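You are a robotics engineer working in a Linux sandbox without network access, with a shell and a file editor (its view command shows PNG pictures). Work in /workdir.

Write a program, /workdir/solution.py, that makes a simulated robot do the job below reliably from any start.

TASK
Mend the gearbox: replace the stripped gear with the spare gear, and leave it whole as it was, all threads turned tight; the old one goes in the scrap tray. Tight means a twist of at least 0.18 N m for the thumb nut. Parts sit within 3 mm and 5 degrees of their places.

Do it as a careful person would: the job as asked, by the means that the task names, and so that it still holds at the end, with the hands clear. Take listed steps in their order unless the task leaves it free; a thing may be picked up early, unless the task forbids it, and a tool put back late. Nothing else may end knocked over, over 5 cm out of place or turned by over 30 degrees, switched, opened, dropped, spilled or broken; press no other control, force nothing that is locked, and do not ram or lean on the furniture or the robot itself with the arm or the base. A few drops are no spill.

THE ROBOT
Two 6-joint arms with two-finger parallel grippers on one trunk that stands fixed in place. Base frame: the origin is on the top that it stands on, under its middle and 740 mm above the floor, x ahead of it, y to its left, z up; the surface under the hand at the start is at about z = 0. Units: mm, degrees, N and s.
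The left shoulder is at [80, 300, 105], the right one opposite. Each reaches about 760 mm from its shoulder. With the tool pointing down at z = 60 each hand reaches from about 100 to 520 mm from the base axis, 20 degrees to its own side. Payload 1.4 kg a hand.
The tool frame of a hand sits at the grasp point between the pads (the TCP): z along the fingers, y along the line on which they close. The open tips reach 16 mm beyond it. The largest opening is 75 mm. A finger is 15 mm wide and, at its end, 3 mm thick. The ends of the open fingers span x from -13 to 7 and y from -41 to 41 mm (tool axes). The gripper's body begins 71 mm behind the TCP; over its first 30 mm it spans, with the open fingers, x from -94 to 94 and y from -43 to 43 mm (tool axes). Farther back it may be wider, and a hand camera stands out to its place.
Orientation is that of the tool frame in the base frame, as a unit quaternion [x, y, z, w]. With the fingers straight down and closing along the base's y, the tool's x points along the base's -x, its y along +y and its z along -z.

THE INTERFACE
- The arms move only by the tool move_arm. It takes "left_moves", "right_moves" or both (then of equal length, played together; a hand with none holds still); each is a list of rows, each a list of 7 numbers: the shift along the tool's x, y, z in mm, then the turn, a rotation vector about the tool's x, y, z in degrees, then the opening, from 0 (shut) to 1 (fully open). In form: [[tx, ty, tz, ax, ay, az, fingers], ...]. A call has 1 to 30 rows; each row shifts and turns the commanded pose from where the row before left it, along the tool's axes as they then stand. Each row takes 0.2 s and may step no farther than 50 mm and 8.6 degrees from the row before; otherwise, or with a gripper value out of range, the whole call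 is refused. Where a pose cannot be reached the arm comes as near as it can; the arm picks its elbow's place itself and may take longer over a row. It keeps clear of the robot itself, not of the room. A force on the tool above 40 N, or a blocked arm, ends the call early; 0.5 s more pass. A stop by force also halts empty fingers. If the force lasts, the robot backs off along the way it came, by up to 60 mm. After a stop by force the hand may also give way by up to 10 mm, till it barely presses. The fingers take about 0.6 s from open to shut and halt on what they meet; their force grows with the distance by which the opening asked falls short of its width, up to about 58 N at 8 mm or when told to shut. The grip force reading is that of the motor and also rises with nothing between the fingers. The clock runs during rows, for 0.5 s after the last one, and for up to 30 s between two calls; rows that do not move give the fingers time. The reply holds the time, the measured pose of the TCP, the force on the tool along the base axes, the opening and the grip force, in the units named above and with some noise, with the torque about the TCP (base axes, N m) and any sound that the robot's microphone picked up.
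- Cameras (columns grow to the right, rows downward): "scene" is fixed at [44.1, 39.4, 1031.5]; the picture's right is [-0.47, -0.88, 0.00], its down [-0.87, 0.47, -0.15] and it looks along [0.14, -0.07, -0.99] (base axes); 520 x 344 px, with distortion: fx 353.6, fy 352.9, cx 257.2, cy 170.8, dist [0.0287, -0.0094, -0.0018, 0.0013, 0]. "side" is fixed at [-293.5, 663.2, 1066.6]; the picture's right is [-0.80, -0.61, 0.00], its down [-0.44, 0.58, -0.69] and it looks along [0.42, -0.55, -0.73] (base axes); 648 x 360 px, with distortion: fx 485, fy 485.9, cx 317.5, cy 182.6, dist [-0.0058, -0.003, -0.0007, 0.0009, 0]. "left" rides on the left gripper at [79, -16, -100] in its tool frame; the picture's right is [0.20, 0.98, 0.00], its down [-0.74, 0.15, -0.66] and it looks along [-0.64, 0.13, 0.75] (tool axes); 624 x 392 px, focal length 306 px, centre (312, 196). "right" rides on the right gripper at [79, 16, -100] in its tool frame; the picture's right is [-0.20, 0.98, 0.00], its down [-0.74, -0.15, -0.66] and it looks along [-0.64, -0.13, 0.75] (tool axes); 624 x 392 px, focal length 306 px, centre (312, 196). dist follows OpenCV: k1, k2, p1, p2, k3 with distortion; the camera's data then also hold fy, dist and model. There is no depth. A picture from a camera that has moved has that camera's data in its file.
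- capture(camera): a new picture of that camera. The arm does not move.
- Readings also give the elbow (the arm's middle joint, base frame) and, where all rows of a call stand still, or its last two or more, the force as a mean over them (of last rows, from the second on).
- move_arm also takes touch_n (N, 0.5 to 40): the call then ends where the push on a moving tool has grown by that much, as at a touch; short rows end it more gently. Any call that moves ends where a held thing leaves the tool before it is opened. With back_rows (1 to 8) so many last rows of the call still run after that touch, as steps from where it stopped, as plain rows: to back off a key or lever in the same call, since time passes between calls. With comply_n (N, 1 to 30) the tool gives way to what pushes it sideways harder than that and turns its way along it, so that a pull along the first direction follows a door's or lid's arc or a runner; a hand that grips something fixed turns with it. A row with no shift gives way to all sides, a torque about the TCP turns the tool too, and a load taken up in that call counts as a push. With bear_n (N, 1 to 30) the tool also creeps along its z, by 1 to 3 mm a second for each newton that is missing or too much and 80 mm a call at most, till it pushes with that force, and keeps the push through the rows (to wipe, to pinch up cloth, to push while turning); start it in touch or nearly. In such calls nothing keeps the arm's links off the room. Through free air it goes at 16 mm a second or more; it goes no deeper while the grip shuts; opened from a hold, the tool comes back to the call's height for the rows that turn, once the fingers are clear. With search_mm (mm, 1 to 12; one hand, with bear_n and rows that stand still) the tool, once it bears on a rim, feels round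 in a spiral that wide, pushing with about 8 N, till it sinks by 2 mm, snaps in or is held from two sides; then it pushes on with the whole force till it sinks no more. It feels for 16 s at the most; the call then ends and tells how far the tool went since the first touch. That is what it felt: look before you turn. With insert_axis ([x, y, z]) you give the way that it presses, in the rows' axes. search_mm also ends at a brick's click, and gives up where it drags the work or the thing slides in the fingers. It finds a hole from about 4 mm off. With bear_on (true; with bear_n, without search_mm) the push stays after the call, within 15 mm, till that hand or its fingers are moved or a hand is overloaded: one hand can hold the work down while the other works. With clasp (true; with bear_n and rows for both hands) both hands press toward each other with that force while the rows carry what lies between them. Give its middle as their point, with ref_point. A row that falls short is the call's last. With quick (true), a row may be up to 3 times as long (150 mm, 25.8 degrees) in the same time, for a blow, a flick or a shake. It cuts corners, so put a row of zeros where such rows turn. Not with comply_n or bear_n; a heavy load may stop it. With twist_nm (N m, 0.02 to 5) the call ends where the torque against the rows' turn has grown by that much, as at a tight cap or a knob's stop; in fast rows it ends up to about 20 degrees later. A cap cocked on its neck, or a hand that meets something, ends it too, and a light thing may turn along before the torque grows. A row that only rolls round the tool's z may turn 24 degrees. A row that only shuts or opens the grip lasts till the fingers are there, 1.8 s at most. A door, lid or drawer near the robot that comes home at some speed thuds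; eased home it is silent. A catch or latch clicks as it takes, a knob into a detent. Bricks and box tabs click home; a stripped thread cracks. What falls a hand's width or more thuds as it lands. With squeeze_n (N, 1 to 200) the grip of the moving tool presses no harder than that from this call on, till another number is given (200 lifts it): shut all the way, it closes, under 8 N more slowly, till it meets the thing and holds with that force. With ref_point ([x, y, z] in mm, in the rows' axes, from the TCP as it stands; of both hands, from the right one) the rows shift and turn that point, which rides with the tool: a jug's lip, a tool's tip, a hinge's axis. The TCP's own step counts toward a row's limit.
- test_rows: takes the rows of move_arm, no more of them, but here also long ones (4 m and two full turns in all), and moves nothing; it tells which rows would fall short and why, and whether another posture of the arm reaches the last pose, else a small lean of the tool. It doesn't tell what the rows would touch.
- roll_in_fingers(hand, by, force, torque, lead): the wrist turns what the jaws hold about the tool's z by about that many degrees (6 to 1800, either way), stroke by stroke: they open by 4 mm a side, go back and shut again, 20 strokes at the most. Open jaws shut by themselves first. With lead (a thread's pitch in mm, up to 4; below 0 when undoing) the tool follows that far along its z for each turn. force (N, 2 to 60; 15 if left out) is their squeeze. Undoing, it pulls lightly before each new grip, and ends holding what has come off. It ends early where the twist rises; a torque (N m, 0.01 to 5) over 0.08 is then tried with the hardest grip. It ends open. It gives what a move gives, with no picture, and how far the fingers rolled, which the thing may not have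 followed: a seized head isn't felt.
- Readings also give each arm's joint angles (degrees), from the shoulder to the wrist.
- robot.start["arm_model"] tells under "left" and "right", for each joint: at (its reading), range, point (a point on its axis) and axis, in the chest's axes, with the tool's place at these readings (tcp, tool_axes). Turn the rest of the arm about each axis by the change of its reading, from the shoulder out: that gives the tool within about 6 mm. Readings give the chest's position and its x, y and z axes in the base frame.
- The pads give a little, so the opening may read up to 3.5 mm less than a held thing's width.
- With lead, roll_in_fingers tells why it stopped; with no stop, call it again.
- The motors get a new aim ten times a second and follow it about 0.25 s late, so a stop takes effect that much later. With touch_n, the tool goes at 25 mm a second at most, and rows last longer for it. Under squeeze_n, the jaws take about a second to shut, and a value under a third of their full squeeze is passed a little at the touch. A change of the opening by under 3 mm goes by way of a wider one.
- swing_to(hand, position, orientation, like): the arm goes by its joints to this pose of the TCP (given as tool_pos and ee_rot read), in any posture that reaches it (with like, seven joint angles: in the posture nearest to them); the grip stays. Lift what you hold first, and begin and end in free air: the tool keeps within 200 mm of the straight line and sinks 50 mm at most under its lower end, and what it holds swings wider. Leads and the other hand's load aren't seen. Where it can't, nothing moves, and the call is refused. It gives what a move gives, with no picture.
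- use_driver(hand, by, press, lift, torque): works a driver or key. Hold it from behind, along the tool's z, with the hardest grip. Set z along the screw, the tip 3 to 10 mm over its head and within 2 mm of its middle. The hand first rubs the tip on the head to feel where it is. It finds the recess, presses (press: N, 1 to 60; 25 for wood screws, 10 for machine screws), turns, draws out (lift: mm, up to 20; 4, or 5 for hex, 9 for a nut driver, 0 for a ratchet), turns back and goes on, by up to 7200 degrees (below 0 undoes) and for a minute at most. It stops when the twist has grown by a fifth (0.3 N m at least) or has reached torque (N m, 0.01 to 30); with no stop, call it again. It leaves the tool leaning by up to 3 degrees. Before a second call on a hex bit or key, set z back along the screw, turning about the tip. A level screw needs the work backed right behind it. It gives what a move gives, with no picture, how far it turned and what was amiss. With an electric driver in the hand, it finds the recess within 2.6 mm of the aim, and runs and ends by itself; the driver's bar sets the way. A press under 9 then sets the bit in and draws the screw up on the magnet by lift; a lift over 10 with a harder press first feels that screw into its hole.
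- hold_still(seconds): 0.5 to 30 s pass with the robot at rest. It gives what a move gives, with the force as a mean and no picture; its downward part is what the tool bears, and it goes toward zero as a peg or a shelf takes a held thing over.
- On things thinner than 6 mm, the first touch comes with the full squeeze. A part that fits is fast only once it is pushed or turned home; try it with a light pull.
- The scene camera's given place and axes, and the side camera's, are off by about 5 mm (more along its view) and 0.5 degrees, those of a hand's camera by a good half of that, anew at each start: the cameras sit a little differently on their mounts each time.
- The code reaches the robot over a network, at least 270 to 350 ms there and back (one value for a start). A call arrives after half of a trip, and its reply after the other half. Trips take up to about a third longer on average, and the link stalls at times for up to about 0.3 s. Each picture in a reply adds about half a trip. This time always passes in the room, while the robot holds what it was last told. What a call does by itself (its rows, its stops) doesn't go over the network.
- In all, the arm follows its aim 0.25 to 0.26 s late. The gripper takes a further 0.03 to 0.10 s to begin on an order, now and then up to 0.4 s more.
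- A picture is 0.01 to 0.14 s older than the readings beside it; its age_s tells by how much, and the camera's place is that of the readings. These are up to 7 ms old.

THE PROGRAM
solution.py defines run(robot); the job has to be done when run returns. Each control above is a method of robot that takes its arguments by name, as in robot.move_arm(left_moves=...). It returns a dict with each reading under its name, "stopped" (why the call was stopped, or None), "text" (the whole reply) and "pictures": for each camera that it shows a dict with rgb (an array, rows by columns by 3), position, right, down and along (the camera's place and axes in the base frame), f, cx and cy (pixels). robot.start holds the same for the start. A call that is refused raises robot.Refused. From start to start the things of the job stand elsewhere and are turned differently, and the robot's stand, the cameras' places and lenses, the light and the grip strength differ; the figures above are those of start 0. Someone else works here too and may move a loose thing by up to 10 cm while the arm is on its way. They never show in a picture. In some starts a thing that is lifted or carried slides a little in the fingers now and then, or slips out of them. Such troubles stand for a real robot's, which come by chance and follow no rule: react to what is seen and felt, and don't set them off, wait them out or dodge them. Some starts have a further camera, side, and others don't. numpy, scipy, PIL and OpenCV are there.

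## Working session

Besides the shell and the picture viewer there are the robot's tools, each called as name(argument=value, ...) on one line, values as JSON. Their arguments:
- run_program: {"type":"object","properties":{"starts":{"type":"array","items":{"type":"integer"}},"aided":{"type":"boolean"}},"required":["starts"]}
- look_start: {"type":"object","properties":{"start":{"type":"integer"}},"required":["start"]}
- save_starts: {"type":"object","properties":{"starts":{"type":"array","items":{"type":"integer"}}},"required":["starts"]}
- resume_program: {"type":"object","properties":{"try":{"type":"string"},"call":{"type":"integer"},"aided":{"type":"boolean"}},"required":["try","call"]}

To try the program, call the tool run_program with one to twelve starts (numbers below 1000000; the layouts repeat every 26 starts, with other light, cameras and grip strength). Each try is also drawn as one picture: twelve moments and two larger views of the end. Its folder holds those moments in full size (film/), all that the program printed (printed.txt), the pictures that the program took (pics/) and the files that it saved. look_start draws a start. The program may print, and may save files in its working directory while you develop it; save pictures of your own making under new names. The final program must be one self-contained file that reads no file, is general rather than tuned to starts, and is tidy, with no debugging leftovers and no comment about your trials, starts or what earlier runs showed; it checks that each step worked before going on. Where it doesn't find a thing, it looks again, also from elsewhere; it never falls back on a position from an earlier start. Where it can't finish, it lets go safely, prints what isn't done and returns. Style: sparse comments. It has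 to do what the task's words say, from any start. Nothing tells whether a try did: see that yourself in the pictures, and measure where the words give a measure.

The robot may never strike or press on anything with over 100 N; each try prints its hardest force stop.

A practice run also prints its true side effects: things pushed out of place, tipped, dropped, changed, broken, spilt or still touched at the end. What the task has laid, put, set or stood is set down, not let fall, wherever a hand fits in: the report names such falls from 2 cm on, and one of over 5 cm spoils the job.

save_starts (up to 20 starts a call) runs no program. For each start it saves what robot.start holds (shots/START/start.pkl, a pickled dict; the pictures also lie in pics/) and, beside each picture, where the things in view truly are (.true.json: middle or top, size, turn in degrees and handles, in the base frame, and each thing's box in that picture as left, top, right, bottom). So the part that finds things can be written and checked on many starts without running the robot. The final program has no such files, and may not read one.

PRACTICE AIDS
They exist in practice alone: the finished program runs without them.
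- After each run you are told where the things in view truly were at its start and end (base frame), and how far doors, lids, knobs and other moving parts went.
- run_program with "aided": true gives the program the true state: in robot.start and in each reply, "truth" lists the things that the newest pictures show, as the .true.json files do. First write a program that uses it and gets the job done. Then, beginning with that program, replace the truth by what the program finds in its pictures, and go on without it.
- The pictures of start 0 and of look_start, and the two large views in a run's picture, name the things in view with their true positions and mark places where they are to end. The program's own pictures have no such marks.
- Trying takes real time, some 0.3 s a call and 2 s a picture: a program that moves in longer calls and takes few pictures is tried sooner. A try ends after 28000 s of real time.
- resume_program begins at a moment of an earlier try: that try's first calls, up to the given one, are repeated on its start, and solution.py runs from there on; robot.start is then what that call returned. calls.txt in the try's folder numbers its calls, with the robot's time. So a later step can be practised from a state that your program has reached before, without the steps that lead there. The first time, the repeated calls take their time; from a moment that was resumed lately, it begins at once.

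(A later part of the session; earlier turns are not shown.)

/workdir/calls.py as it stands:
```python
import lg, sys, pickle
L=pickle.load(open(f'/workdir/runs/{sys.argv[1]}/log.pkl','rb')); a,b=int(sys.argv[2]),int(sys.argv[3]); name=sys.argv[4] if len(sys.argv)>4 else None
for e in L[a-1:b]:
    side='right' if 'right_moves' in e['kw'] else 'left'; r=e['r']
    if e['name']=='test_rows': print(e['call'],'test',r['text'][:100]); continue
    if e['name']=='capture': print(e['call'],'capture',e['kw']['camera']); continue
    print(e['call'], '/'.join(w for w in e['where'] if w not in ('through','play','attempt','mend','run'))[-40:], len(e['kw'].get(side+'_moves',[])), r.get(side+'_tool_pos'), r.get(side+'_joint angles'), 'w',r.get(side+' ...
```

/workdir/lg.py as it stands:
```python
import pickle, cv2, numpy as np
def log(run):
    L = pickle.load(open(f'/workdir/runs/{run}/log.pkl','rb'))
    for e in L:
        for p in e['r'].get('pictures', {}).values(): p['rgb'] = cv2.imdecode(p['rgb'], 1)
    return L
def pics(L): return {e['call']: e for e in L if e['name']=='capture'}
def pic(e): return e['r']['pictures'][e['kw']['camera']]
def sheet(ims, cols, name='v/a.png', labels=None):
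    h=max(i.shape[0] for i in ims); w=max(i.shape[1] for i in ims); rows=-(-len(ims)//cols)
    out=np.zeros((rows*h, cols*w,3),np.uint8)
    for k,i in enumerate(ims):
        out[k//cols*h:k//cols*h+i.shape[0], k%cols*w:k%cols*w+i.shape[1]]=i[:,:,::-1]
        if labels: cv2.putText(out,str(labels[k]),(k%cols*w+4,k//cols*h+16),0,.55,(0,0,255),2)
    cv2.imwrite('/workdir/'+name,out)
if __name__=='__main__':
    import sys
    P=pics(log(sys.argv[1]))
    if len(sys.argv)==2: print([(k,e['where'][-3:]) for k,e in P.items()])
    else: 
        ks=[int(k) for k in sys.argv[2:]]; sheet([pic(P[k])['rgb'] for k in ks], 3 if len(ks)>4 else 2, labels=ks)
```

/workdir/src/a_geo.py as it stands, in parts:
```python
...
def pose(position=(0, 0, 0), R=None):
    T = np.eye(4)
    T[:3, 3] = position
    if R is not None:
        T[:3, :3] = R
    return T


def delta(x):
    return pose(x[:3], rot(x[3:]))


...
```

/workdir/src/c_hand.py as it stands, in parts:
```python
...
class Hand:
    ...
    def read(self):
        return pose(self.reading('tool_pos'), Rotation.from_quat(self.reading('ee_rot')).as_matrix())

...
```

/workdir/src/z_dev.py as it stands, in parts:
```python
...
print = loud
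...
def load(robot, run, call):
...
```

```bash
cd /workdir && cat > t30.py <<'E'
import pickle, numpy as np
exec(open('src/a_geo.py').read())
np.set_printoptions(precision=1, suppress=True, linewidth=200)
L=pickle.load(open('runs/034_start15/log.pkl','rb'))
r=L[480]['r']; T=pose(r['left_tool_pos'], Rotation.from_quat(r['left_ee_rot']).as_matrix())
for row in L[481]['kw']['left_moves']:
    T=T@delta(np.array(row[:6])); print(row[:6], T[:3,3], T[:3,2])
print(L[481]['r']['text'])
s=pickle.load(open('shots/0/start.pkl','rb')); print(s['arm_model']['left']['range'])
E
python t30.py
```

```text
[9.8, -0.5, 2.2, 0.0, -0.0, 0.0] [293.6 286.9 131.2] [ 0.7  0.7 -0.2]
[9.7, -0.1, 2.2, 0.0, -0.0, 0.0] [293.2 287.1 121.3] [ 0.7  0.7 -0.2]
[2.9, 0.2, -2.4, -0.1, 0.3, 0.0] [290.8 285.1 119.1] [ 0.7  0.7 -0.2]
[2.5, 0.4, -2.4, -0.1, 0.2, 0.0] [288.4 283.4 117.3] [ 0.7  0.7 -0.2]
[2.1, 0.6, -2.4, -0.2, 0.2, 0.0] [286.  281.8 115.9] [ 0.7  0.7 -0.3]
[1.6, 0.6, -2.4, -0.2, 0.0, 0.0] [283.6 280.3 114.9] [ 0.7  0.7 -0.3]
[1.1, 0.6, -2.4, -0.3, 0.0, -0.0] [281.4 278.8 114.5] [ 0.7  0.7 -0.3]
[3.8, 0.1, -3.7, 0.0, 0.8, 0.0] [278.1 275.7 111.8] [ 0.7  0.7 -0.3]
[3.5, 0.3, -3.6, -0.1, 0.6, 0.0] [274.7 272.8 109.4] [ 0.7  0.7 -0.3]
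[3.1, 0.6, -3.5, -0.2, 0.6, 0.0] [271.3 270.3 107.4] [ 0.6  0.7 -0.3]
[5.7, -0.3, -4.8, 0.1, 1.6, 0.1] [267.1 265.7 103.2] [ 0.6  0.7 -0.3]
[5.7, -0.1, -4.7, 0.1, 1.6, 0.0] [262.7 261.2  99.3] [ 0.6  0.7 -0.3]
[6.1, -0.5, -3.8, 0.2, 2.3, 0.0] [259.  257.   94.8] [ 0.6  0.7 -0.4]
[6.3, -0.8, -3.7, 0.3, 2.4, 0.1] [255.5 252.4  90.3] [ 0.6  0.7 -0.4]
[6.5, -0.6, -2.4, 0.2, 2.9, 0.0] [252.3 248.6  85.4] [ 0.6  0.7 -0.5]
[6.5, -1.4, -2.6, 0.5, 3.0, 0.1] [249.5 244.   80.7] [ 0.6  0.6 -0.5]
[6.6, -0.5, -0.7, 0.2, 3.6, 0.1] [246.9 241.1  75.4] [ 0.6  0.6 -0.6]
[6.2, -1.8, -1.0, 0.7, 3.5, 0.0] [245.  236.9  70.7] [ 0.5  0.6 -0.6]
[6.4, -0.5, 1.2, 0.2, 4.2, 0.0] [243.  234.6  64.9] [ 0.5  0.5 -0.7]
[5.5, -1.9, 0.7, 0.9, 4.1, 0.1] [242.  231.2  60.2] [ 0.5  0.5 -0.7]
[5.7, -0.3, 3.2, 0.2, 4.8, 0.0] [240.8 229.8  54. ] [ 0.4  0.5 -0.8]
[4.2, -1.8, 2.6, 0.9, 4.6, 0.0] [240.7 227.5  49.2] [ 0.4  0.4 -0.8]
[3.1, 0.2, 3.6, 0.0, 3.6, 0.1] [240.2 227.4  44.5] [ 0.4  0.4 -0.9]
[2.2, -0.5, 3.2, 0.4, 3.6, -0.0] [240.3 226.9  40.6] [ 0.3  0.3 -0.9]
[1.4, -1.0, 2.8, 0.9, 3.3, -0.0] [241.  226.2  37.5] [ 0.3  0.3 -0.9]
[1.9, 0.4, 4.7, -0.1, 4.1, 0.0] [240.9 226.6  32.4] [ 0.3  0.2 -0.9]
[0.9, -0.1, 4.3, 0.4, 3.9, -0.0] [241.5 227.   28.1] [ 0.2  0.2 -1. ]
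[0.0, -0.5, 3.7, 0.9, 3.8, -0.1] [242.6 227.3  24.5] [ 0.2  0.1 -1. ]
clock: 860.7
left_tool_pos: [293.7, 287.9, 134.5]
left_ee_rot: [-0.323, 0.805, 0.205, 0.453]
left_wrist_force: [-0.8, 0.4, 1.9]
left_wrist_torque: [0.17, 0.0, -0.01]
left_width: 27.6
left_grasp_force: 50.1
left_joint angles: [33.7, -24.8, 0.0, 132.5, 55.8, 148.2, 68.3]
left_elbow: [-15.1, 348.6, 344.8]
right_tool_pos: [103.6, -422.6, 145.4]
right_ee_rot: [0.574, 0.819, -0.002, -0.002]
right_wrist_force: [-0.4, -0.3, -0.5]
right_wrist_torque: [-0.02, 0.02, 0.0]
right_width: 75.3
right_grasp_force: 0.1
right_joint angles: [-70.0, -21.3, 0.0, 117.1, 84.2, 90.3, 0.0]
right_elbow: [34.4, -229.8, 356.1]
left joints allow a turn about the tool's z of: [210.0, -40.0]
chest position: [0.1, -0.1, 105.0]
chest axes: [[1.0, 0.0, 0.0], [0.0, 1.0, 0.0], [0.0, 0.0, 1.0]]
stops so far: 1, the hardest at 46 N
stopped in row 26 (left hand): the force on the tool passed its limit at 46 N (the readings are from after the stop); the commanded pose is now the measured one
[[-148.0, 173.0], [-88.0, 118.0], [0.0, 0.0], [2.0, 175.0], [-88.0, 88.0], [2.0, 178.0], [-118.0, 118.0]]
```

```bash
cd /workdir && awk -F'[][ ]' '$2>=374' runs/034_start13/trace.txt | grep -v "sight\|settle" | cut -c1-190 | head -120
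```

```text
[375 686s] DROP spare gear [-9  2 99] -> [-55 173  17] 140
[375 686s] the spare gear slipped out of the fingers; trying again
[375 686s] == recover spare gear
[379 690s] measure spare gear False 0.10 3 [-0.03  0.06  0.95 -0.06 -0.05 -0.  ] [ 329.44 -140.81   52.  ] tilt 0.0 ([421.0, 12.0, 17.0], 94.0, 140)
[381 694s] measure spare gear False 0.10 3 [-0.04  0.03  0.89 -0.01 -0.03 -0.  ] [ 329.44 -140.81   52.  ] tilt 0.0 ([421.0, 12.0, 17.0], 94.0, 140)
[381 694s] == install spare gear
[381 694s] == find spare gear
[383 698s] measure spare gear False 0.00 0 None [ 330.57 -139.37    0.  ] tilt 0.0 ([421.0, 12.0, 17.0], 94.0, 140)
[389 715s] measure spare gear False 0.00 0 None [ 330.57 -139.37    0.  ] tilt 0.0 ([421.0, 12.0, 17.0], 94.0, 140)
[394 721s] measure spare gear False 0.00 0 None [ 330.57 -139.37    0.  ] tilt 0.0 ([421.0, 12.0, 17.0], 94.0, 140)
[397 731s] measure spare gear False 0.00 0 None [ 330.57 -139.37    0.  ] tilt 0.0 ([421.0, 12.0, 17.0], 94.0, 140)
[399 736s] measure spare gear False 0.00 0 None [ 330.57 -139.37    0.  ] tilt 0.0 ([421.0, 12.0, 17.0], 94.0, 140)
[401 740s] measure spare gear False 0.00 0 None [ 330.57 -139.37    0.  ] tilt 0.0 ([421.0, 12.0, 17.0], 94.0, 140)
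[403 744s] measure spare gear False 0.00 0 None [ 330.57 -139.37    0.  ] tilt 0.0 ([421.0, 12.0, 17.0], 94.0, 140)
[405 747s] measure spare gear False 0.00 0 None [ 330.57 -139.37    0.  ] tilt 0.0 ([421.0, 12.0, 17.0], 94.0, 140)
[407 750s] measure spare gear False 0.00 0 None [ 330.57 -139.37    0.  ] tilt 0.0 ([421.0, 12.0, 17.0], 94.0, 140)
[409 755s] measure spare gear False 0.00 0 None [ 330.57 -139.37    0.  ] tilt 0.0 ([421.0, 12.0, 17.0], 94.0, 140)
[411 762s] measure spare gear False 0.00 0 None [ 330.57 -139.37    0.  ] tilt 0.0 ([421.0, 12.0, 17.0], 94.0, 140)
[413 766s] measure spare gear False 0.00 0 None [ 330.57 -139.37    0.  ] tilt 0.0 ([421.0, 12.0, 17.0], 94.0, 140)
[419 780s] make_out spare gear False [147.36 -41.89]
[419 780s] the spare gear was not found; trying again
[419 780s] == recover spare gear
[423 791s] measure spare gear False 0.17 5 [-0.    0.05  1.2  -0.02 -0.01 -0.  ] [ 329.44 -140.81   52.  ] tilt 0.0 ([421.0, 12.0, 17.0], 94.0, 140)
[425 794s] measure spare gear False 0.10 3 [ 0.06  0.01  0.36  0.03  0.08 -0.  ] [ 329.44 -140.81   52.  ] tilt 0.0 ([421.0, 12.0, 17.0], 94.0, 140)
[425 794s] == install spare gear
[425 794s] == find spare gear
[427 799s] measure spare gear False 0.00 0 None [ 330.57 -139.37    0.  ] tilt 0.0 ([421.0, 12.0, 17.0], 94.0, 140)
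[433 816s] measure spare gear False 0.00 0 None [ 330.57 -139.37    0.  ] tilt 0.0 ([421.0, 12.0, 17.0], 94.0, 140)
[435 819s] measure spare gear False 0.00 0 None [ 330.57 -139.37    0.  ] tilt 0.0 ([421.0, 12.0, 17.0], 94.0, 140)
[440 827s] measure spare gear False 0.00 0 None [ 330.57 -139.37    0.  ] tilt 0.0 ([421.0, 12.0, 17.0], 94.0, 140)
[442 831s] measure spare gear False 0.00 0 None [ 330.57 -139.37    0.  ] tilt 0.0 ([421.0, 12.0, 17.0], 94.0, 140)
[444 835s] measure spare gear False 0.00 0 None [ 330.57 -139.37    0.  ] tilt 0.0 ([421.0, 12.0, 17.0], 94.0, 140)
[450 852s] make_out spare gear False [ -15.51 -235.85]
[453 866s] measure spare gear False 0.00 0 None [ 330.57 -139.37    0.  ] tilt 0.0 ([421.0, 12.0, 17.0], 94.0, 140)
[460 885s] make_out spare gear True [430.8  -16.52] [444.55  29.22  17.07] 34 ([421.0, 12.0, 17.0], 94.0, 140)
[460 885s] == rescue spare gear
[462 885s] any_shove [-14.42 190.92  18.47] [-93.8  180.94  18.47] 35 [29.44 30.24 99.18 16.28 79.96 55.89]
[469 909s] == find spare gear
[471 915s] measure spare gear False 0.00 0 None [398.97  73.19   6.26] tilt 33.8 ([371.0, 23.0, 14.0], 141.0, 180)
[477 930s] make_out spare gear True [394.86  35.23] [405.69  93.73  20.1 ] 37 ([371.0, 23.0, 14.0], 141.0, 180)
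[477 930s] == rescue spare gear
[477 930s] the spare gear lies where the fingers do not get at it; trying again
[477 930s] == recover spare gear
[481 944s] measure spare gear False 0.17 5 [-0.01  0.07  1.41 -0.05 -0.04 -0.  ] [ 329.44 -140.81   52.  ] tilt 0.0 ([371.0, 23.0, 14.0], 141.0, 180)
[483 947s] measure spare gear False 0.13 4 [-0.05  0.04  1.   -0.01 -0.05 -0.  ] [ 329.44 -140.81   52.  ] tilt 0.0 ([371.0, 23.0, 14.0], 141.0, 180)
[483 947s] == bring_over spare gear
[487 960s] check_camera [ 81.46 -15.41 -96.92] [-0.25 -0.07  4.99]
[493 980s] == find spare gear
[495 987s] measure spare gear True 0.79 33 [-0.33 -0.01 -0.84 -0.02  0.    0.  ] [376.24  27.77  -0.84] tilt 0.0 ([371.0, 23.0, 14.0], 141.0, 180)
[495 987s] inverted spare gear ([371.0, 23.0, 14.0], 141.0, 180)
[495 987s] == rescue spare gear
[496 987s] any_grasp w 46 lean 30 cam 0.5 heading -124 [ 0. -0. 13.] [  57.61   24.47  109.81   35.49  116.4  -105.59]
[500 998s] track True [374.81  23.74  12.66] ([371.0, 23.0, 14.0], 141.0, 180)
[504 1002s] track True [373.66  22.78  12.78] ([371.0, 23.0, 14.0], 141.0, 180)
[507 1007s] close_on spare gear 46.5 40.0 [ 7.01 -0.11 -4.48]
[508 1008s] == park
[509 1008s] free_spot [188. 132.   0.] 100
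[518 1027s] lower -2.5 [0.5, -0.4, 1.5] [179.02 116.48  25.62] 50
[520 1030s] == find spare gear
[522 1033s] measure spare gear True 0.81 34 [ 1.45 -0.68  0.04  0.    0.02 -0.  ] [170.46  98.51   0.04] tilt 0.0 ([166.0, 98.0, 14.0], -156.0, 180)
[522 1033s] inverted spare gear ([166.0, 98.0, 14.0], -156.0, 180)
[522 1033s] == rescue spare gear
[523 1033s] any_grasp w 46 lean 40 cam 0.6 heading 135 [ 0. -0. 13.] [ 22.35 -12.96 158.41  28.44  49.39 103.59]
[528 1047s] track True [166.6   99.47  13.49] ([166.0, 98.0, 14.0], -156.0, 180)
[530 1048s] track True [166.6   99.47  13.49] ([166.0, 98.0, 14.0], -156.0, 180)
[533 1054s] close_on spare gear 46.4 40.8 [ 9.12  0.62 -3.61]
[534 1055s] == park
[535 1055s] free_spot [220. 148.   0.] 90
[545 1078s] lower -2.5 [-1.5, -0.1, 2.9] [209.69 128.04  25.12] 50
[547 1081s] == find spare gear
[549 1086s] measure spare gear False 0.00 0 None [213.98 135.55  20.45] tilt 89.6 ([217.0, 115.0, 24.0], -25.0, 90)
[555 1100s] make_out spare gear True [223.61 108.17] [221.85 116.27  23.17] 86 ([217.0, 115.0, 24.0], -25.0, 90)
[555 1100s] == rescue spare gear
[556 1100s] any_grasp w 46 lean 17 cam 0.3 heading -66 [ 0. -0. 13.] [ 67.77   8.29 121.96  55.27 104.4  -41.55]
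[560 1114s] track False [219.63 117.06  22.71] ([217.0, 115.0, 24.0], -25.0, 90)
[562 1124s] the spare gear is no longer where it was seen; trying again
[562 1124s] == recover spare gear
[566 1134s] measure spare gear False 0.10 3 [-0.01  0.05  0.92 -0.03 -0.01 -0.  ] [ 329.44 -140.81   52.  ] tilt 0.0 ([217.0, 115.0, 24.0], -25.0, 90)
[568 1137s] measure spare gear False 0.10 3 [-0.06 -0.    0.65  0.   -0.06 -0.  ] [ 329.44 -140.81   52.  ] tilt 0.0 ([217.0, 115.0, 24.0], -25.0, 90)
[568 1137s] == install spare gear
[568 1137s] == find spare gear
[570 1142s] measure spare gear False 0.00 0 None [225.26 128.75  21.86] tilt 86.2 ([217.0, 115.0, 24.0], -25.0, 90)
[576 1156s] make_out spare gear True [230.62 130.47] [223.44 117.91  31.01] 99 ([217.0, 115.0, 24.0], -25.0, 90)
[576 1156s] == rescue spare gear
[577 1156s] any_grasp w 46 lean 19 cam -0.3 heading -6 [ 0.  0. 13.] [70.01 32.68 82.37 46.16 92.39  6.72]
[581 1168s] track False [223.78 118.97  32.29] ([217.0, 115.0, 24.0], -25.0, 90)
[581 1168s] the spare gear is no longer where it was seen; trying again
[581 1168s] == recover spare gear
[585 1177s] measure spare gear False 0.10 3 [-0.01  0.03  0.71 -0.01 -0.01 -0.  ] [ 329.44 -140.81   52.  ] tilt 0.0 ([208.0, 80.0, 17.0], 9.0, 140)
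[587 1180s] measure spare gear False 0.13 4 [-0.02  0.03  0.64 -0.06 -0.04 -0.  ] [ 329.44 -140.81   52.  ] tilt 0.0 ([208.0, 80.0, 17.0], 9.0, 140)
[587 1180s] == install spare gear
[587 1180s] == find spare gear
[589 1185s] measure spare gear False 0.00 0 None [229.62 130.41  34.3 ] tilt 98.9 ([208.0, 80.0, 17.0], 9.0, 140)
[595 1199s] make_out spare gear True [226.39  97.7 ] [213.13  81.5   24.73] 92 ([208.0, 80.0, 17.0], 9.0, 140)
[595 1199s] == rescue spare gear
[597 1199s] any_shove [-223.43   74.31   21.  ] [-303.43   74.07   21.  ] 0 [58.89 31.69 88.09 60.08 88.4  84.66]
[603 1224s] == find spare gear
[605 1229s] measure spare gear False 0.00 0 None [177.1  112.63  25.29] tilt 92.5 ([154.0, 123.0, 17.0], 24.0, 140)
[611 1243s] make_out spare gear True [158.25 132.02] [156.2  125.31  24.36] 70 ([154.0, 123.0, 17.0], 24.0, 140)
[611 1243s] == rescue spare gear
[621 1243s] any_grasp w 46 lean 6 cam 0.0 heading 83 [ 0.  0. 13.] [ 83.9   34.43  81.58  57.43  89.74 -76.59]
[622 1252s]   !! ['right hand out of reach, approached as far as the arm can: row 3 (row 3: the arm would meet the other arm; short by 18.0 mm and 2.0 degrees)']
[622 1252s] the right arm does not get to [148. 124. 159.]; trying again
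[622 1252s] == recover spare gear
[624 1255s]   !! ['right hand out of reach, approached as far as the arm can: row 1 (row 1: the arm would meet the other arm; short by 10.0 mm and 2.0 degrees)']
[624 1255s] the right arm does not get to [152. 151. 168.]; trying again
[624 1255s] == recover spare gear
[626 1257s]   !! ['right hand out of reach, approached as far as the arm can: row 1 (row 1: the arm would meet the other arm; short by 10.0 mm and 2.0 degrees)']
[626 1257s] the right arm does not get to [152. 151. 167.]; giving up
[626 1257s] Stopped: the spare gear could not be handled. Not done: fit the spare gear, put the bearing plate back, tighten a thumb nut, tighten a thumb nut.
[629 1269s] end
```

View /workdir/runs/034_start13/film.png

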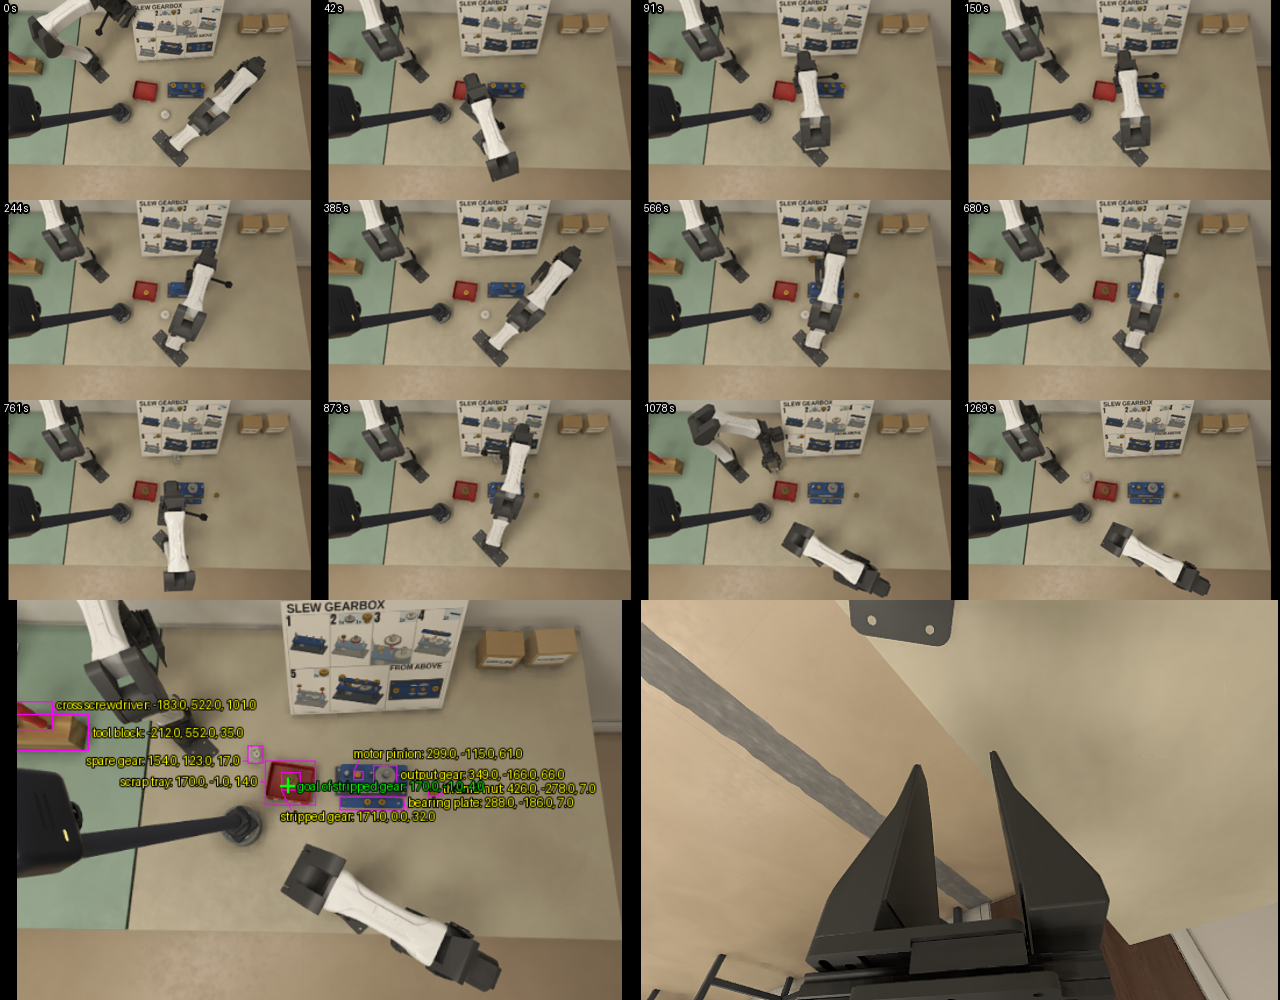

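```bash
cd /workdir && awk -F'[][ ]' '$2>=10 && $2<=20 || $2>=70 && $2<=100' runs/034_start13/trace.txt | grep -v "sight\|settle\|stroke" | cut -c1-190 | head -60; python calls.py 034_start13 78 92 nut | cut -c1-250
```

```text
[16 36s] == find spare gear
[18 42s] measure spare gear True 1.00 42 [-1.43 -0.73  0.04 -0.    0.01 -0.  ] [ 166.73 -166.43    0.04] tilt 0.0 ([159.0, -163.0, 14.0], -133.0, 0)
[18 42s] survey [ 337.02 -148.43] -45.2 [ 166.73 -166.43] [177.88  -3.84] [ 0.65 -0.91  1.33 -0.31  1.72  0.39 10.21  0.36  1.59 -0.88 -0.2   0.06  0.03  0.02  0.02]
[18 42s] == remove thumb nut
[70 151s] pull_off False [-0.89 -2.01  1.74] ([279.0, -95.0, 97.0], 132.0, 0)
[74 159s] close_on thumb nut 23.8 41.8 [ 1.99  0.21 20.74]
[77 166s] pull_off True [-1.01 -0.58 14.29] ([279.0, -96.0, 111.0], -9.0, 0)
[77 166s] == park
[78 166s] free_spot [172. -12.   0.] 0
[80 173s] measure thumb nut False 0.83 10 [-0.34 -0.4  -0.11  0.12  0.02 -0.  ] [172.35 -12.53  34.69] tilt 0.4 ([168.0, -11.0, 37.0], -109.0, 1)
[80 173s] measure thumb nut False 0.83 10 [-0.47 -0.32 -0.58  1.81  1.37 -0.  ] [172.35 -12.53  34.69] tilt 0.4 ([168.0, -11.0, 37.0], -109.0, 1)
[87 183s] lower 9.0 [0.2, -0.9, 1.0] [174.42  -9.61  29.83] 0
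[90 186s] measure thumb nut False 0.00 0 None [173.06 -10.98   9.08] tilt 0.3 ([169.0, -10.0, 11.0], -110.0, 0)
[90 186s] == remove thumb nut
[95 197s] close_on thumb nut 23.5 42.4 [ 2.52  0.04 20.18]
[100 208s] close_on thumb nut 24.3 41.1 [ 0.16  0.25 20.3 ]
78 test every row is in reach
79 remove/park/carry/follow/move/move 25 [164.4, -7.3, 54.8] [67.1, 19.0, 0.0, 98.5, 62.2, 88.2, 16.6] w 23.7 41.6 [-0.2, -3.5, -1.1] 0.09 ([168.0, -11.0, 37.0], -109.0, 1) ([381.0, -197.0, 92.0], -45.0, 0)
80 capture right
81 <module>/remove/park/lower/move/move 3 [165.3, -6.5, 49.8] [67.0, 19.3, 0.0, 99.1, 61.0, 88.2, 16.6] w 23.7 41.2 [0.4, -1.9, 0.2] 0.01 ([168.0, -10.0, 32.0], -110.0, 1) ([381.0, -197.0, 92.0], -45.0, 0)
82 <module>/remove/park/lower/move/move 3 [164.7, -7.2, 44.5] [67.1, 19.9, 0.0, 99.7, 60.3, 88.4, 16.8] w 23.7 41.9 [0.0, -5.0, -1.1] 0.04 ([168.0, -11.0, 27.0], -110.0, 1) ([381.0, -197.0, 92.0], -45.0, 0)
83 <module>/remove/park/lower/move/move 3 [165.2, -6.0, 38.7] [67.1, 20.3, 0.0, 100.5, 59.0, 88.4, 16.8] w 23.7 41.5 [-0.3, 0.1, 0.8] 0.01 ([168.0, -10.0, 21.0], -110.0, 1) ([381.0, -197.0, 92.0], -45.0, 0)
84 <module>/remove/park/lower/move/move 3 [164.7, -6.0, 33.4] [67.2, 20.7, 0.0, 101.2, 57.9, 88.4, 16.8] w 23.7 41.1 [0.4, -0.2, 0.7] 0.03 ([168.0, -10.0, 16.0], -110.0, 1) ([381.0, -197.0, 92.0], -45.0, 0)
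85 <module>/remove/park/lower/move/move 3 [165.1, -5.1, 28.8] [67.2, 21.1, 0.0, 101.7, 56.9, 88.4, 16.8] w 23.7 41.6 [0.1, 0.1, 1.0] 0.06 ([169.0, -10.0, 12.0], -110.0, 1) ([381.0, -197.0, 92.0], -45.0, 0)
86 <module>/remove/park/lower/move/move 2 [165.0, -5.0, 28.6] [67.2, 21.1, 0.0, 101.8, 56.7, 88.4, 16.8] w 23.7 41.3 [1.4, 2.3, 4.4] 0.0 ([169.0, -10.0, 11.0], -110.0, 1) ([381.0, -197.0, 92.0], -45.0, 0)
87 <module>/remove/park/lower/move/move 1 [165.2, -5.5, 29.0] [67.1, 21.0, 0.0, 101.8, 56.9, 88.4, 16.8] w 23.7 41.3 [0.2, -0.9, 1.0] 0.01 ([168.0, -10.0, 11.0], -110.0, 1) ([381.0, -197.0, 92.0], -45.0, 0)
88 de/<module>/remove/park/let_go/grip/move 1 [165.1, -5.8, 27.5] [67.1, 21.1, 0.0, 102.0, 56.6, 88.3, 16.9] w 39.7 0.1 [-0.4, 1.3, 0.5] 0.0 ([169.0, -10.0, 11.0], -110.0, 0) ([381.0, -197.0, 92.0], -45.0, 0)
89 code/<module>/remove/park/go_toward/move 5 [164.6, -6.6, 58.7] [67.1, 19.5, 0.0, 97.0, 63.7, 88.3, 16.9] w 39.7 0.0 [2.5, 3.7, -2.1] 0.1 ([169.0, -10.0, 11.0], -110.0, 0) ([381.0, -197.0, 92.0], -45.0, 0)
90 capture right
91 unscrew/grip_nut/travel/follow/move/move 30 [382.5, -199.1, 125.2] [9.2, 11.6, 0.0, 92.0, 76.5, 88.3, 102.3] w 40.7 0.0 [3.7, 1.1, 3.3] 0.07 ([169.0, -10.0, 11.0], -110.0, 0) ([381.0, -197.0, 92.0], -45.0, 0)
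92 capture right
```

```bash
cd /workdir && awk -F'[][ ]' '$2>=180' runs/034_start27/trace.txt | grep -v "sight\|settle\|stroke\|False 0.00 0 None" | cut -c1-200 | head -110
```

```text
[180 372s] close_on thumb nut 23.7 39.5 [-0.18  0.53 20.34]
[181 374s]   !! ['stopped in row 3 (right hand): the torque grew by the amount asked; the commanded pose is now the measured one']
[182 375s] pull_off False [-0.12 -2.53  0.97] ([381.0, -197.0, 97.0], -18.0, 0)
[188 382s] close_on thumb nut 23.6 40.5 [ 0.21 -0.05 19.57]
[191 388s] pull_off True [-1.32  1.21 16.31] ([381.0, -197.0, 113.0], -158.0, 1)
[191 388s] == park
[192 388s] free_spot [ 412. -268.    0.] 0
[193 393s]   !! ['heard: thud']
[195 395s] DROP thumb nut [102  -9 104] -> [359   6  12] 87
[195 395s] the thumb nut slipped out of the fingers; trying again
[195 395s] == recover thumb nut
[199 401s] measure thumb nut False 0.01 1 [-0.01 -0.03 -0.68  0.03 -0.01 -0.  ] [ 379.03 -189.09   85.5 ] tilt 0.0 ([221.0, -166.0, 7.0], 148.0, 0)
[201 404s] measure thumb nut False 0.00 0 [-0.01 -0.01 -0.15  0.01 -0.01 -0.  ] [ 379.03 -189.09   85.5 ] tilt 0.0 ([221.0, -166.0, 7.0], 148.0, 0)
[201 404s] == remove thumb nut
[201 404s] == find thumb nut
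[209 425s] make_out thumb nut True [ 578.65 -388.77] [ 580.56 -385.77   14.  ] 86 ([584.0, -390.0, 12.0], -177.0, 87)
[209 425s] == rescue thumb nut
[210 425s] any_grasp w 25 lean 22 cam 0.3 heading -87 [0.   0.   9.55] [-20.87  58.96  46.73  65.2   69.92  76.23]
[215 440s] track True [ 579.9  -385.57   13.86] ([584.0, -390.0, 12.0], -177.0, 87)
[217 442s] track True [ 581.06 -384.41   13.64] ([584.0, -390.0, 12.0], -177.0, 87)
[218 443s]   !! ["stopped in row 2 (right hand): the force on the tool changed by as much as was asked; the commanded pose now lies on the row's line, as far along as the tool got"]
[220 447s] no grip on the thumb nut; trying again
[220 447s] == recover thumb nut
[225 459s] measure thumb nut False 0.00 0 [-0.   -0.   -0.09  0.   -0.   -0.  ] [ 379.03 -189.09   85.5 ] tilt 0.0 ([221.0, -166.0, 7.0], 148.0, 0)
[227 463s] measure thumb nut False 0.03 2 [-0.02 -0.06 -1.23  0.07 -0.02  0.  ] [ 379.03 -189.09   85.5 ] tilt 0.0 ([221.0, -166.0, 7.0], 148.0, 0)
[227 463s] == remove thumb nut
[227 463s] == find thumb nut
[235 486s] make_out thumb nut True [ 583.19 -385.96] [ 580.56 -385.2    14.9 ] 89 ([584.0, -390.0, 12.0], 172.0, 90)
[235 486s] == rescue thumb nut
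[236 486s] any_grasp w 25 lean 26 cam -0.1 heading 93 [0.47 2.96 9.59] [ -9.23  39.68  78.63  39.08  78.67 -91.61]
[240 494s] track True [ 582.94 -385.67   16.19] ([584.0, -390.0, 12.0], 172.0, 90)
[242 496s] track True [ 582.49 -385.87   15.7 ] ([584.0, -390.0, 12.0], 172.0, 90)
[243 498s]   !! ["stopped in row 3 (right hand): the force on the tool changed by as much as was asked; the commanded pose now lies on the row's line, as far along as the tool got"]
[245 501s] no grip on the thumb nut; trying again
[245 501s] == recover thumb nut
[250 513s] measure thumb nut False 0.01 1 [-0.02 -0.01 -0.44  0.01 -0.02  0.  ] [ 379.03 -189.09   85.5 ] tilt 0.0 ([221.0, -166.0, 7.0], 148.0, 0)
[252 516s] measure thumb nut False 0.00 0 [-0.   -0.01 -0.12  0.01  0.   -0.  ] [ 379.03 -189.09   85.5 ] tilt 0.0 ([221.0, -166.0, 7.0], 148.0, 0)
[252 516s] == remove thumb nut
[252 516s] == find thumb nut
[260 538s] make_out thumb nut True [ 582.21 -385.79] [ 580.13 -386.39   15.6 ] 86 ([584.0, -390.0, 12.0], 172.0, 90)
[260 538s] == rescue thumb nut
[261 538s] any_grasp w 25 lean 37 cam 0.4 heading -87 [0.62 2.93 9.75] [-24.39  52.6   64.17  47.17  56.5   71.87]
[266 554s] track True [ 581.14 -385.03   15.76] ([584.0, -390.0, 12.0], 172.0, 90)
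[268 555s] track True [ 581.26 -384.35   15.71] ([584.0, -390.0, 12.0], 172.0, 90)
[269 557s]   !! ["stopped in row 2 (right hand): the force on the tool changed by as much as was asked; the commanded pose now lies on the row's line, as far along as the tool got"]
[271 560s] no grip on the thumb nut; trying again
[271 560s] == recover thumb nut
[276 573s] measure thumb nut False 0.00 0 [-0.01 -0.01 -0.19  0.01 -0.01  0.  ] [ 379.03 -189.09   85.5 ] tilt 0.0 ([221.0, -166.0, 7.0], 148.0, 0)
[278 577s] measure thumb nut False 0.03 2 [-0.01 -0.06 -1.2   0.06 -0.01  0.  ] [ 379.03 -189.09   85.5 ] tilt 0.0 ([221.0, -166.0, 7.0], 148.0, 0)
[278 577s] == remove thumb nut
[278 577s] == find thumb nut
[286 600s] make_out thumb nut True [ 583.13 -386.63] [ 579.77 -386.23   17.18] 88 ([584.0, -390.0, 12.0], 172.0, 90)
[286 600s] == rescue thumb nut
[287 600s] any_grasp w 25 lean 22 cam -0.1 heading 90 [0.   0.   9.55] [ -8.4   42.62  72.71  44.59  81.23 -88.14]
[292 609s] track True [ 580.7  -387.53   16.75] ([584.0, -390.0, 12.0], 172.0, 90)
[294 611s] track True [ 580.33 -386.65   17.21] ([584.0, -390.0, 12.0], 172.0, 90)
[295 613s]   !! ["stopped in row 5 (right hand): the force on the tool changed by as much as was asked; the commanded pose now lies on the row's line, as far along as the tool got"]
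[296 615s] close_on thumb nut 23.3 39.6 [-11.1   -1.29  16.93]
[297 616s] == park
[298 616s] free_spot [ 412. -236.    0.] 33
[305 638s] lower 8.3 [-1.3, -1.2, 1.6] [ 415.26 -240.1    31.94] 46
[307 641s] == find thumb nut
[309 646s] measure thumb nut True 0.99 69 [-0.36 -0.28  0.1  -0.    0.01 -0.  ] [ 411.36 -241.72    0.1 ] tilt 0.0 ([415.0, -248.0, 7.0], 54.0, 0)
[310 646s] approach [ 411.36 -241.72] (0, 0)
[310 646s] == remove bearing plate
[320 660s] close_on bearing plate 17.0 39.2 [ 1.28 -0.97 19.85]
[322 663s] measure bearing plate True 0.96 156 [-0.62  0.45 -0.03  0.08  0.02 -0.04] [ 322.52 -129.21  100.65] tilt 0.1 ([331.0, -146.0, 106.0], -45.0, 0)
[322 663s] == park
[323 663s] free_spot [ 252. -268.    0.] 0
[324 667s]   !! ['heard: thud']
[326 670s] DROP bearing plate [ -9 -66  70] -> [  7 -51  11] 18
[326 670s] the bearing plate slipped out of the fingers; trying again
[326 670s] == recover bearing plate
[330 676s] measure bearing plate False 0.20 35 [ 0.04 -0.24 -4.38 -0.09 -0.64  0.24] [ 321.17 -129.93   81.7 ] tilt 0.0 ([297.0, -178.0, 11.0], -46.0, 18)
[332 679s] measure bearing plate False 0.20 33 [-0.01 -0.14 -2.85 -0.02 -0.72  0.3 ] [ 321.17 -129.93   81.7 ] tilt 0.0 ([297.0, -178.0, 11.0], -46.0, 18)
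[332 679s] == remove bearing plate
[332 679s] == find bearing plate
[340 698s] make_out bearing plate True [ 302.29 -188.71] [ 306.58 -179.72   12.09] 20 ([297.0, -178.0, 11.0], -46.0, 18)
[341 698s] measure bearing plate False 0.56 125 [-1.96  3.72  1.19 -0.01 -0.01 -1.2 ] [ 314.58 -186.7     9.55] tilt 20.0 ([297.0, -178.0, 11.0], -46.0, 18)
[341 698s] == rescue bearing plate
[342 698s] any_grasp w 18 lean 40 cam -0.6 heading 14 [38.24 -2.   14.04] [ 18.18 -20.61 148.68  17.94  68.97 -18.11]
[346 711s] track True [ 303.81 -178.76    7.55] ([297.0, -178.0, 11.0], -46.0, 18)
[348 713s] track True [ 304.33 -179.59    7.62] ([297.0, -178.0, 11.0], -46.0, 18)
[351 718s] close_on bearing plate 17.4 40.6 [  6.86 -38.37  19.17]
[352 719s] == park
[353 719s] free_spot [ 268. -252.    0.] 0
[355 725s] measure bearing plate True 0.77 161 [-0.03 -2.4  -0.83  1.76  2.68  1.69] [ 267.22 -251.47   32.33] tilt 3.5 ([245.0, -250.0, 37.0], -22.0, 4)
[362 736s] lower 0.2 [-2.6, 1.8, 0.3] [ 231.73 -240.93   23.43] 22
[365 739s] measure bearing plate True 0.96 231 [ 0.41 -1.31 -1.07 -0.18  0.1   0.16] [ 231.92 -237.88   -1.07] tilt 0.2 ([245.0, -251.0, 7.0], -24.0, 0)
[365 739s] == find bearing plate
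[367 745s] measure bearing plate True 0.90 199 [ 0.1  -1.48  0.94 -0.01  0.07  0.17] [ 231.39 -239.25   -0.14] tilt 0.1 ([245.0, -251.0, 7.0], -24.0, 0)
[368 745s] approach [ 231.39 -239.25] (np.float64(45.61150280076333), 0)
[368 745s] == scrap stripped gear
[368 745s] == find scrap tray
[370 752s] measure scrap tray True 0.95 124 [-3.25  1.31  2.95  0.    0.06 -0.04] [160.37  -6.87   2.95] tilt 0.1 ([161.0, -19.0, 14.0], -104.0, 0)
[383 768s] close_on stripped gear 17.0 40.2 [ 2.44 -1.16 33.55]
[385 774s] measure stripped gear True 0.82 27 [-0.64 -0.49  0.25  0.02 -0.05  0.  ] [ 320.64 -130.06  103.46] tilt 0.6 ([323.0, -140.0, 117.0], -46.0, 1)
[387 779s] measure scrap tray True 0.90 94 [ 0.14  1.52  0.84  0.06 -0.01 -0.15] [158.93  -6.35   3.79] tilt 0.1 ([161.0, -19.0, 14.0], -104.0, 0)
[395 789s] lower 9.3 [0.8, -0.3, 0.4] [159.23  -2.87  42.7 ] 0
[398 792s] in_tray True
[399 796s] == install spare gear
[399 796s] == find spare gear
[401 801s] measure spare gear True 1.00 42 [-2.02  1.29 -0.26  0.01  0.01  0.  ] [ 345.53 -373.23    0.24] tilt 0.0 ([352.0, -379.0, 14.0], -124.0, 0)
[402 801s] approach [ 345.53 -373.23] (0, 0)
[404 804s] measure spare gear True 1.00 42 [ 0.87 -0.18 -0.05  0.01  0.04  0.  ] [ 346.28 -372.75    0.19] tilt 0.1 ([352.0, -379.0, 14.0], -124.0, 0)
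[406 806s] measure spare gear True 1.00 37 [ 1.71  1.57  0.18  0.01  0.03 -0.  ] [ 346.37 -370.43    0.37] tilt 0.1 ([352.0, -379.0, 14.0], -124.0, 0)
[410 810s] measure spare gear True 0.89 25 [-0.93 -0.01  0.75  0.02  0.01 -0.  ] [ 345.72 -371.09    1.12] tilt 0.1 ([352.0, -379.0, 14.0], -124.0, 1)
[414 815s] close_on spare gear 16.8 41.8 [ 2.4   0.16 33.07]
[416 816s] measure spare gear True 0.88 29 [-0.5  -0.41  0.1   0.31  0.11  0.  ] [ 343.2  -370.67   22.31] tilt 1.0 ([350.0, -379.0, 35.0], -124.0, 1)
[419 825s] DROP spare gear [-15 -28  92] -> [  -8 -304   23] 104
```

```bash
cd /workdir && awk -F'[][ ]' '$2>=419' runs/034_start27/trace.txt | grep -v "sight\|settle\|stroke\|False 0.00 0 None\|52.  \]" | cut -c1-180 | head -64; for s in 16 21; do python - <<E
import pickle
L=pickle.load(open('runs/034_start$s/log.pkl','rb'))
for e in L:
    if 'leant' in e['r']['text']: print($s, e['call'], e['where'][-9:], e['r']['right_tool_pos'], e['r']['right_elbow'])
E
done
```

```text
[419 825s] DROP spare gear [-15 -28  92] -> [  -8 -304   23] 104
[419 825s] the spare gear slipped out of the fingers; trying again
[419 825s] == recover spare gear
[425 832s] == install spare gear
[425 832s] == find spare gear
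[435 860s]   !! ["right hand out of reach, approached as far as the arm can: row 2 (row 2: the arm would meet the robot's body; short by 3.0 mm and 0.0 degrees)"]
[451 897s] make_out spare gear True [ 514.   -204.97] [ 548.45 -173.03   23.32] 82 ([106.0, -344.0, 24.0], -46.0, 103)
[451 897s] == rescue spare gear
[451 897s] the spare gear lies where the fingers do not get at it; trying again
[451 897s] == recover spare gear
[457 914s] == install spare gear
[457 914s] == find spare gear
[481 988s] make_out spare gear True [ 514.93 -205.8 ] [ 551.71 -164.74   16.93] 161 ([106.0, -344.0, 24.0], -46.0, 103)
[482 988s] == rescue spare gear
[482 988s] the spare gear lies where the fingers do not get at it; trying again
[482 988s] == recover spare gear
[488 1006s] == bring_over spare gear
[492 1019s] check_camera [  77.51  -19.46 -100.25] [-0.17 -0.05  5.29]
[495 1031s]   !! ['the left forearm leant on something, up to 16 N']
[497 1040s]   !! ['the left forearm leant on something, up to 12 N']
[498 1040s] == find spare gear
[509 1078s]   !! ['left hand out of reach, approached as far as the arm can: row 17 (row 17: the arm would meet the other arm; short by 14.0 mm and 2.0 degrees)']
[518 1099s] make_out spare gear True [442.32 -66.74] [ 457.61 -110.61  110.32] 123 ([133.0, -328.0, 14.0], -26.0, 180)
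[518 1099s] == rescue spare gear
[519 1099s] any_grasp w 46 lean 40 cam 0.3 heading 91 [-0. -0. 13.] [34.18 45.62 57.19 47.45 64.   79.6 ]
[524 1112s] track True [458.5  -96.39 107.55] ([133.0, -328.0, 14.0], -26.0, 180)
[527 1115s] track True [458.7  -90.35 106.24] ([133.0, -328.0, 14.0], -26.0, 180)
[528 1117s]   !! ["stopped in row 2 (left hand): the force on the tool changed by as much as was asked; the commanded pose now lies on the row's line, as far along as the tool got"
[532 1133s] no grip on the spare gear; trying again
[532 1133s] == recover spare gear
[538 1146s] == install spare gear
[538 1146s] == find spare gear
[552 1182s] make_out spare gear True [ 572.29 -347.2 ] [ 590.66 -311.06   16.83] 33 ([133.0, -328.0, 14.0], -26.0, 180)
[552 1182s] == rescue spare gear
[553 1182s] any_grasp w 17 lean 29 cam 0.1 heading 74 [-1.59 -0.35 25.02] [  6.17  42.2   75.22  38.1  102.68 -68.73]
[558 1193s] track False [ 617.04 -347.41   24.85] ([133.0, -328.0, 14.0], -26.0, 180)
[558 1193s] the spare gear is no longer where it was seen; trying again
[558 1193s] == recover spare gear
[564 1205s] == install spare gear
[564 1205s] == find spare gear
[578 1243s] make_out spare gear True [ 580.26 -332.7 ] [ 610.41 -303.16   16.96] 35 ([133.0, -328.0, 14.0], -26.0, 180)
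[578 1243s] == rescue spare gear
[579 1243s] any_grasp w 17 lean 35 cam 0.3 heading -120 [ 1.65  0.53 24.95] [ -8.94  36.36  91.43  19.86  79.06 109.38]
[585 1262s] track True [ 620.81 -311.88   23.06] ([133.0, -328.0, 14.0], -26.0, 180)
[587 1264s] track True [ 622.25 -311.62   23.38] ([133.0, -328.0, 14.0], -26.0, 180)
[588 1266s]   !! ["stopped in row 3 (right hand): the force on the tool changed by as much as was asked; the commanded pose now lies on the row's line, as far along as the tool got
[590 1269s] no grip on the spare gear; trying again
[590 1269s] == recover spare gear
[597 1287s] == install spare gear
[597 1287s] == find spare gear
[609 1324s] measure spare gear True 0.90 38 [ 1.64  0.25  1.43 -0.    0.03 -0.  ] [ 128.48 -320.16    1.43] tilt 0.0 ([133.0, -328.0, 14.0], -26.0, 180)
[609 1324s] inverted spare gear ([133.0, -328.0, 14.0], -26.0, 180)
[609 1324s] == rescue spare gear
[644 1324s] the spare gear lies where the fingers do not get at it; trying again
[644 1324s] == recover spare gear
[650 1355s] == install spare gear
[650 1355s] == find spare gear
[664 1387s] make_out spare gear True [ 143.92 -327.73] [ 127.94 -320.8    13.53] 3 ([133.0, -328.0, 14.0], -26.0, 180)
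[665 1387s] measure spare gear True 1.00 39 [ 0.95 -0.95  0.73  0.02 -0.   -0.  ] [ 128.89 -321.75    1.26] tilt 0.0 ([133.0, -328.0, 14.0], -26.0, 180)
[665 1387s] inverted spare gear ([133.0, -328.0, 14.0], -26.0, 180)
[665 1387s] == rescue spare gear
[678 1387s] any_grasp w 22 lean 20 cam 0.3 heading -26 [ 0.  -0.   1.5] [-35.59  -6.44 139.67  67.82  85.78   9.34]
[678 1387s] the right arm does not reach [ 136. -329.  163.]; trying again
[678 1387s] == recover spare gear
16 318 ['set_right', 'find', 'hover', 'travel', 'follow', 'move', 'through', 'play', 'move'] [357.4, -368.0, 144.0] [143.1, -308.8, 359.8]
16 320 ['set_right', 'find', 'hover', 'travel', 'follow', 'move', 'through', 'play', 'move'] [331.9, -375.3, 144.4] [125.7, -312.0, 364.1]
21 235 ['find', 'guesses', '<lambda>', 'travel', 'follow', 'move', 'through', 'play', 'move'] [264.6, -397.0, 147.8] [62.0, -300.9, 366.6]
21 313 ['find', 'make_out', 'hover', 'travel', 'follow', 'move', 'through', 'play', 'move'] [368.6, -298.9, 149.2] [126.6, -309.2, 364.5]
```

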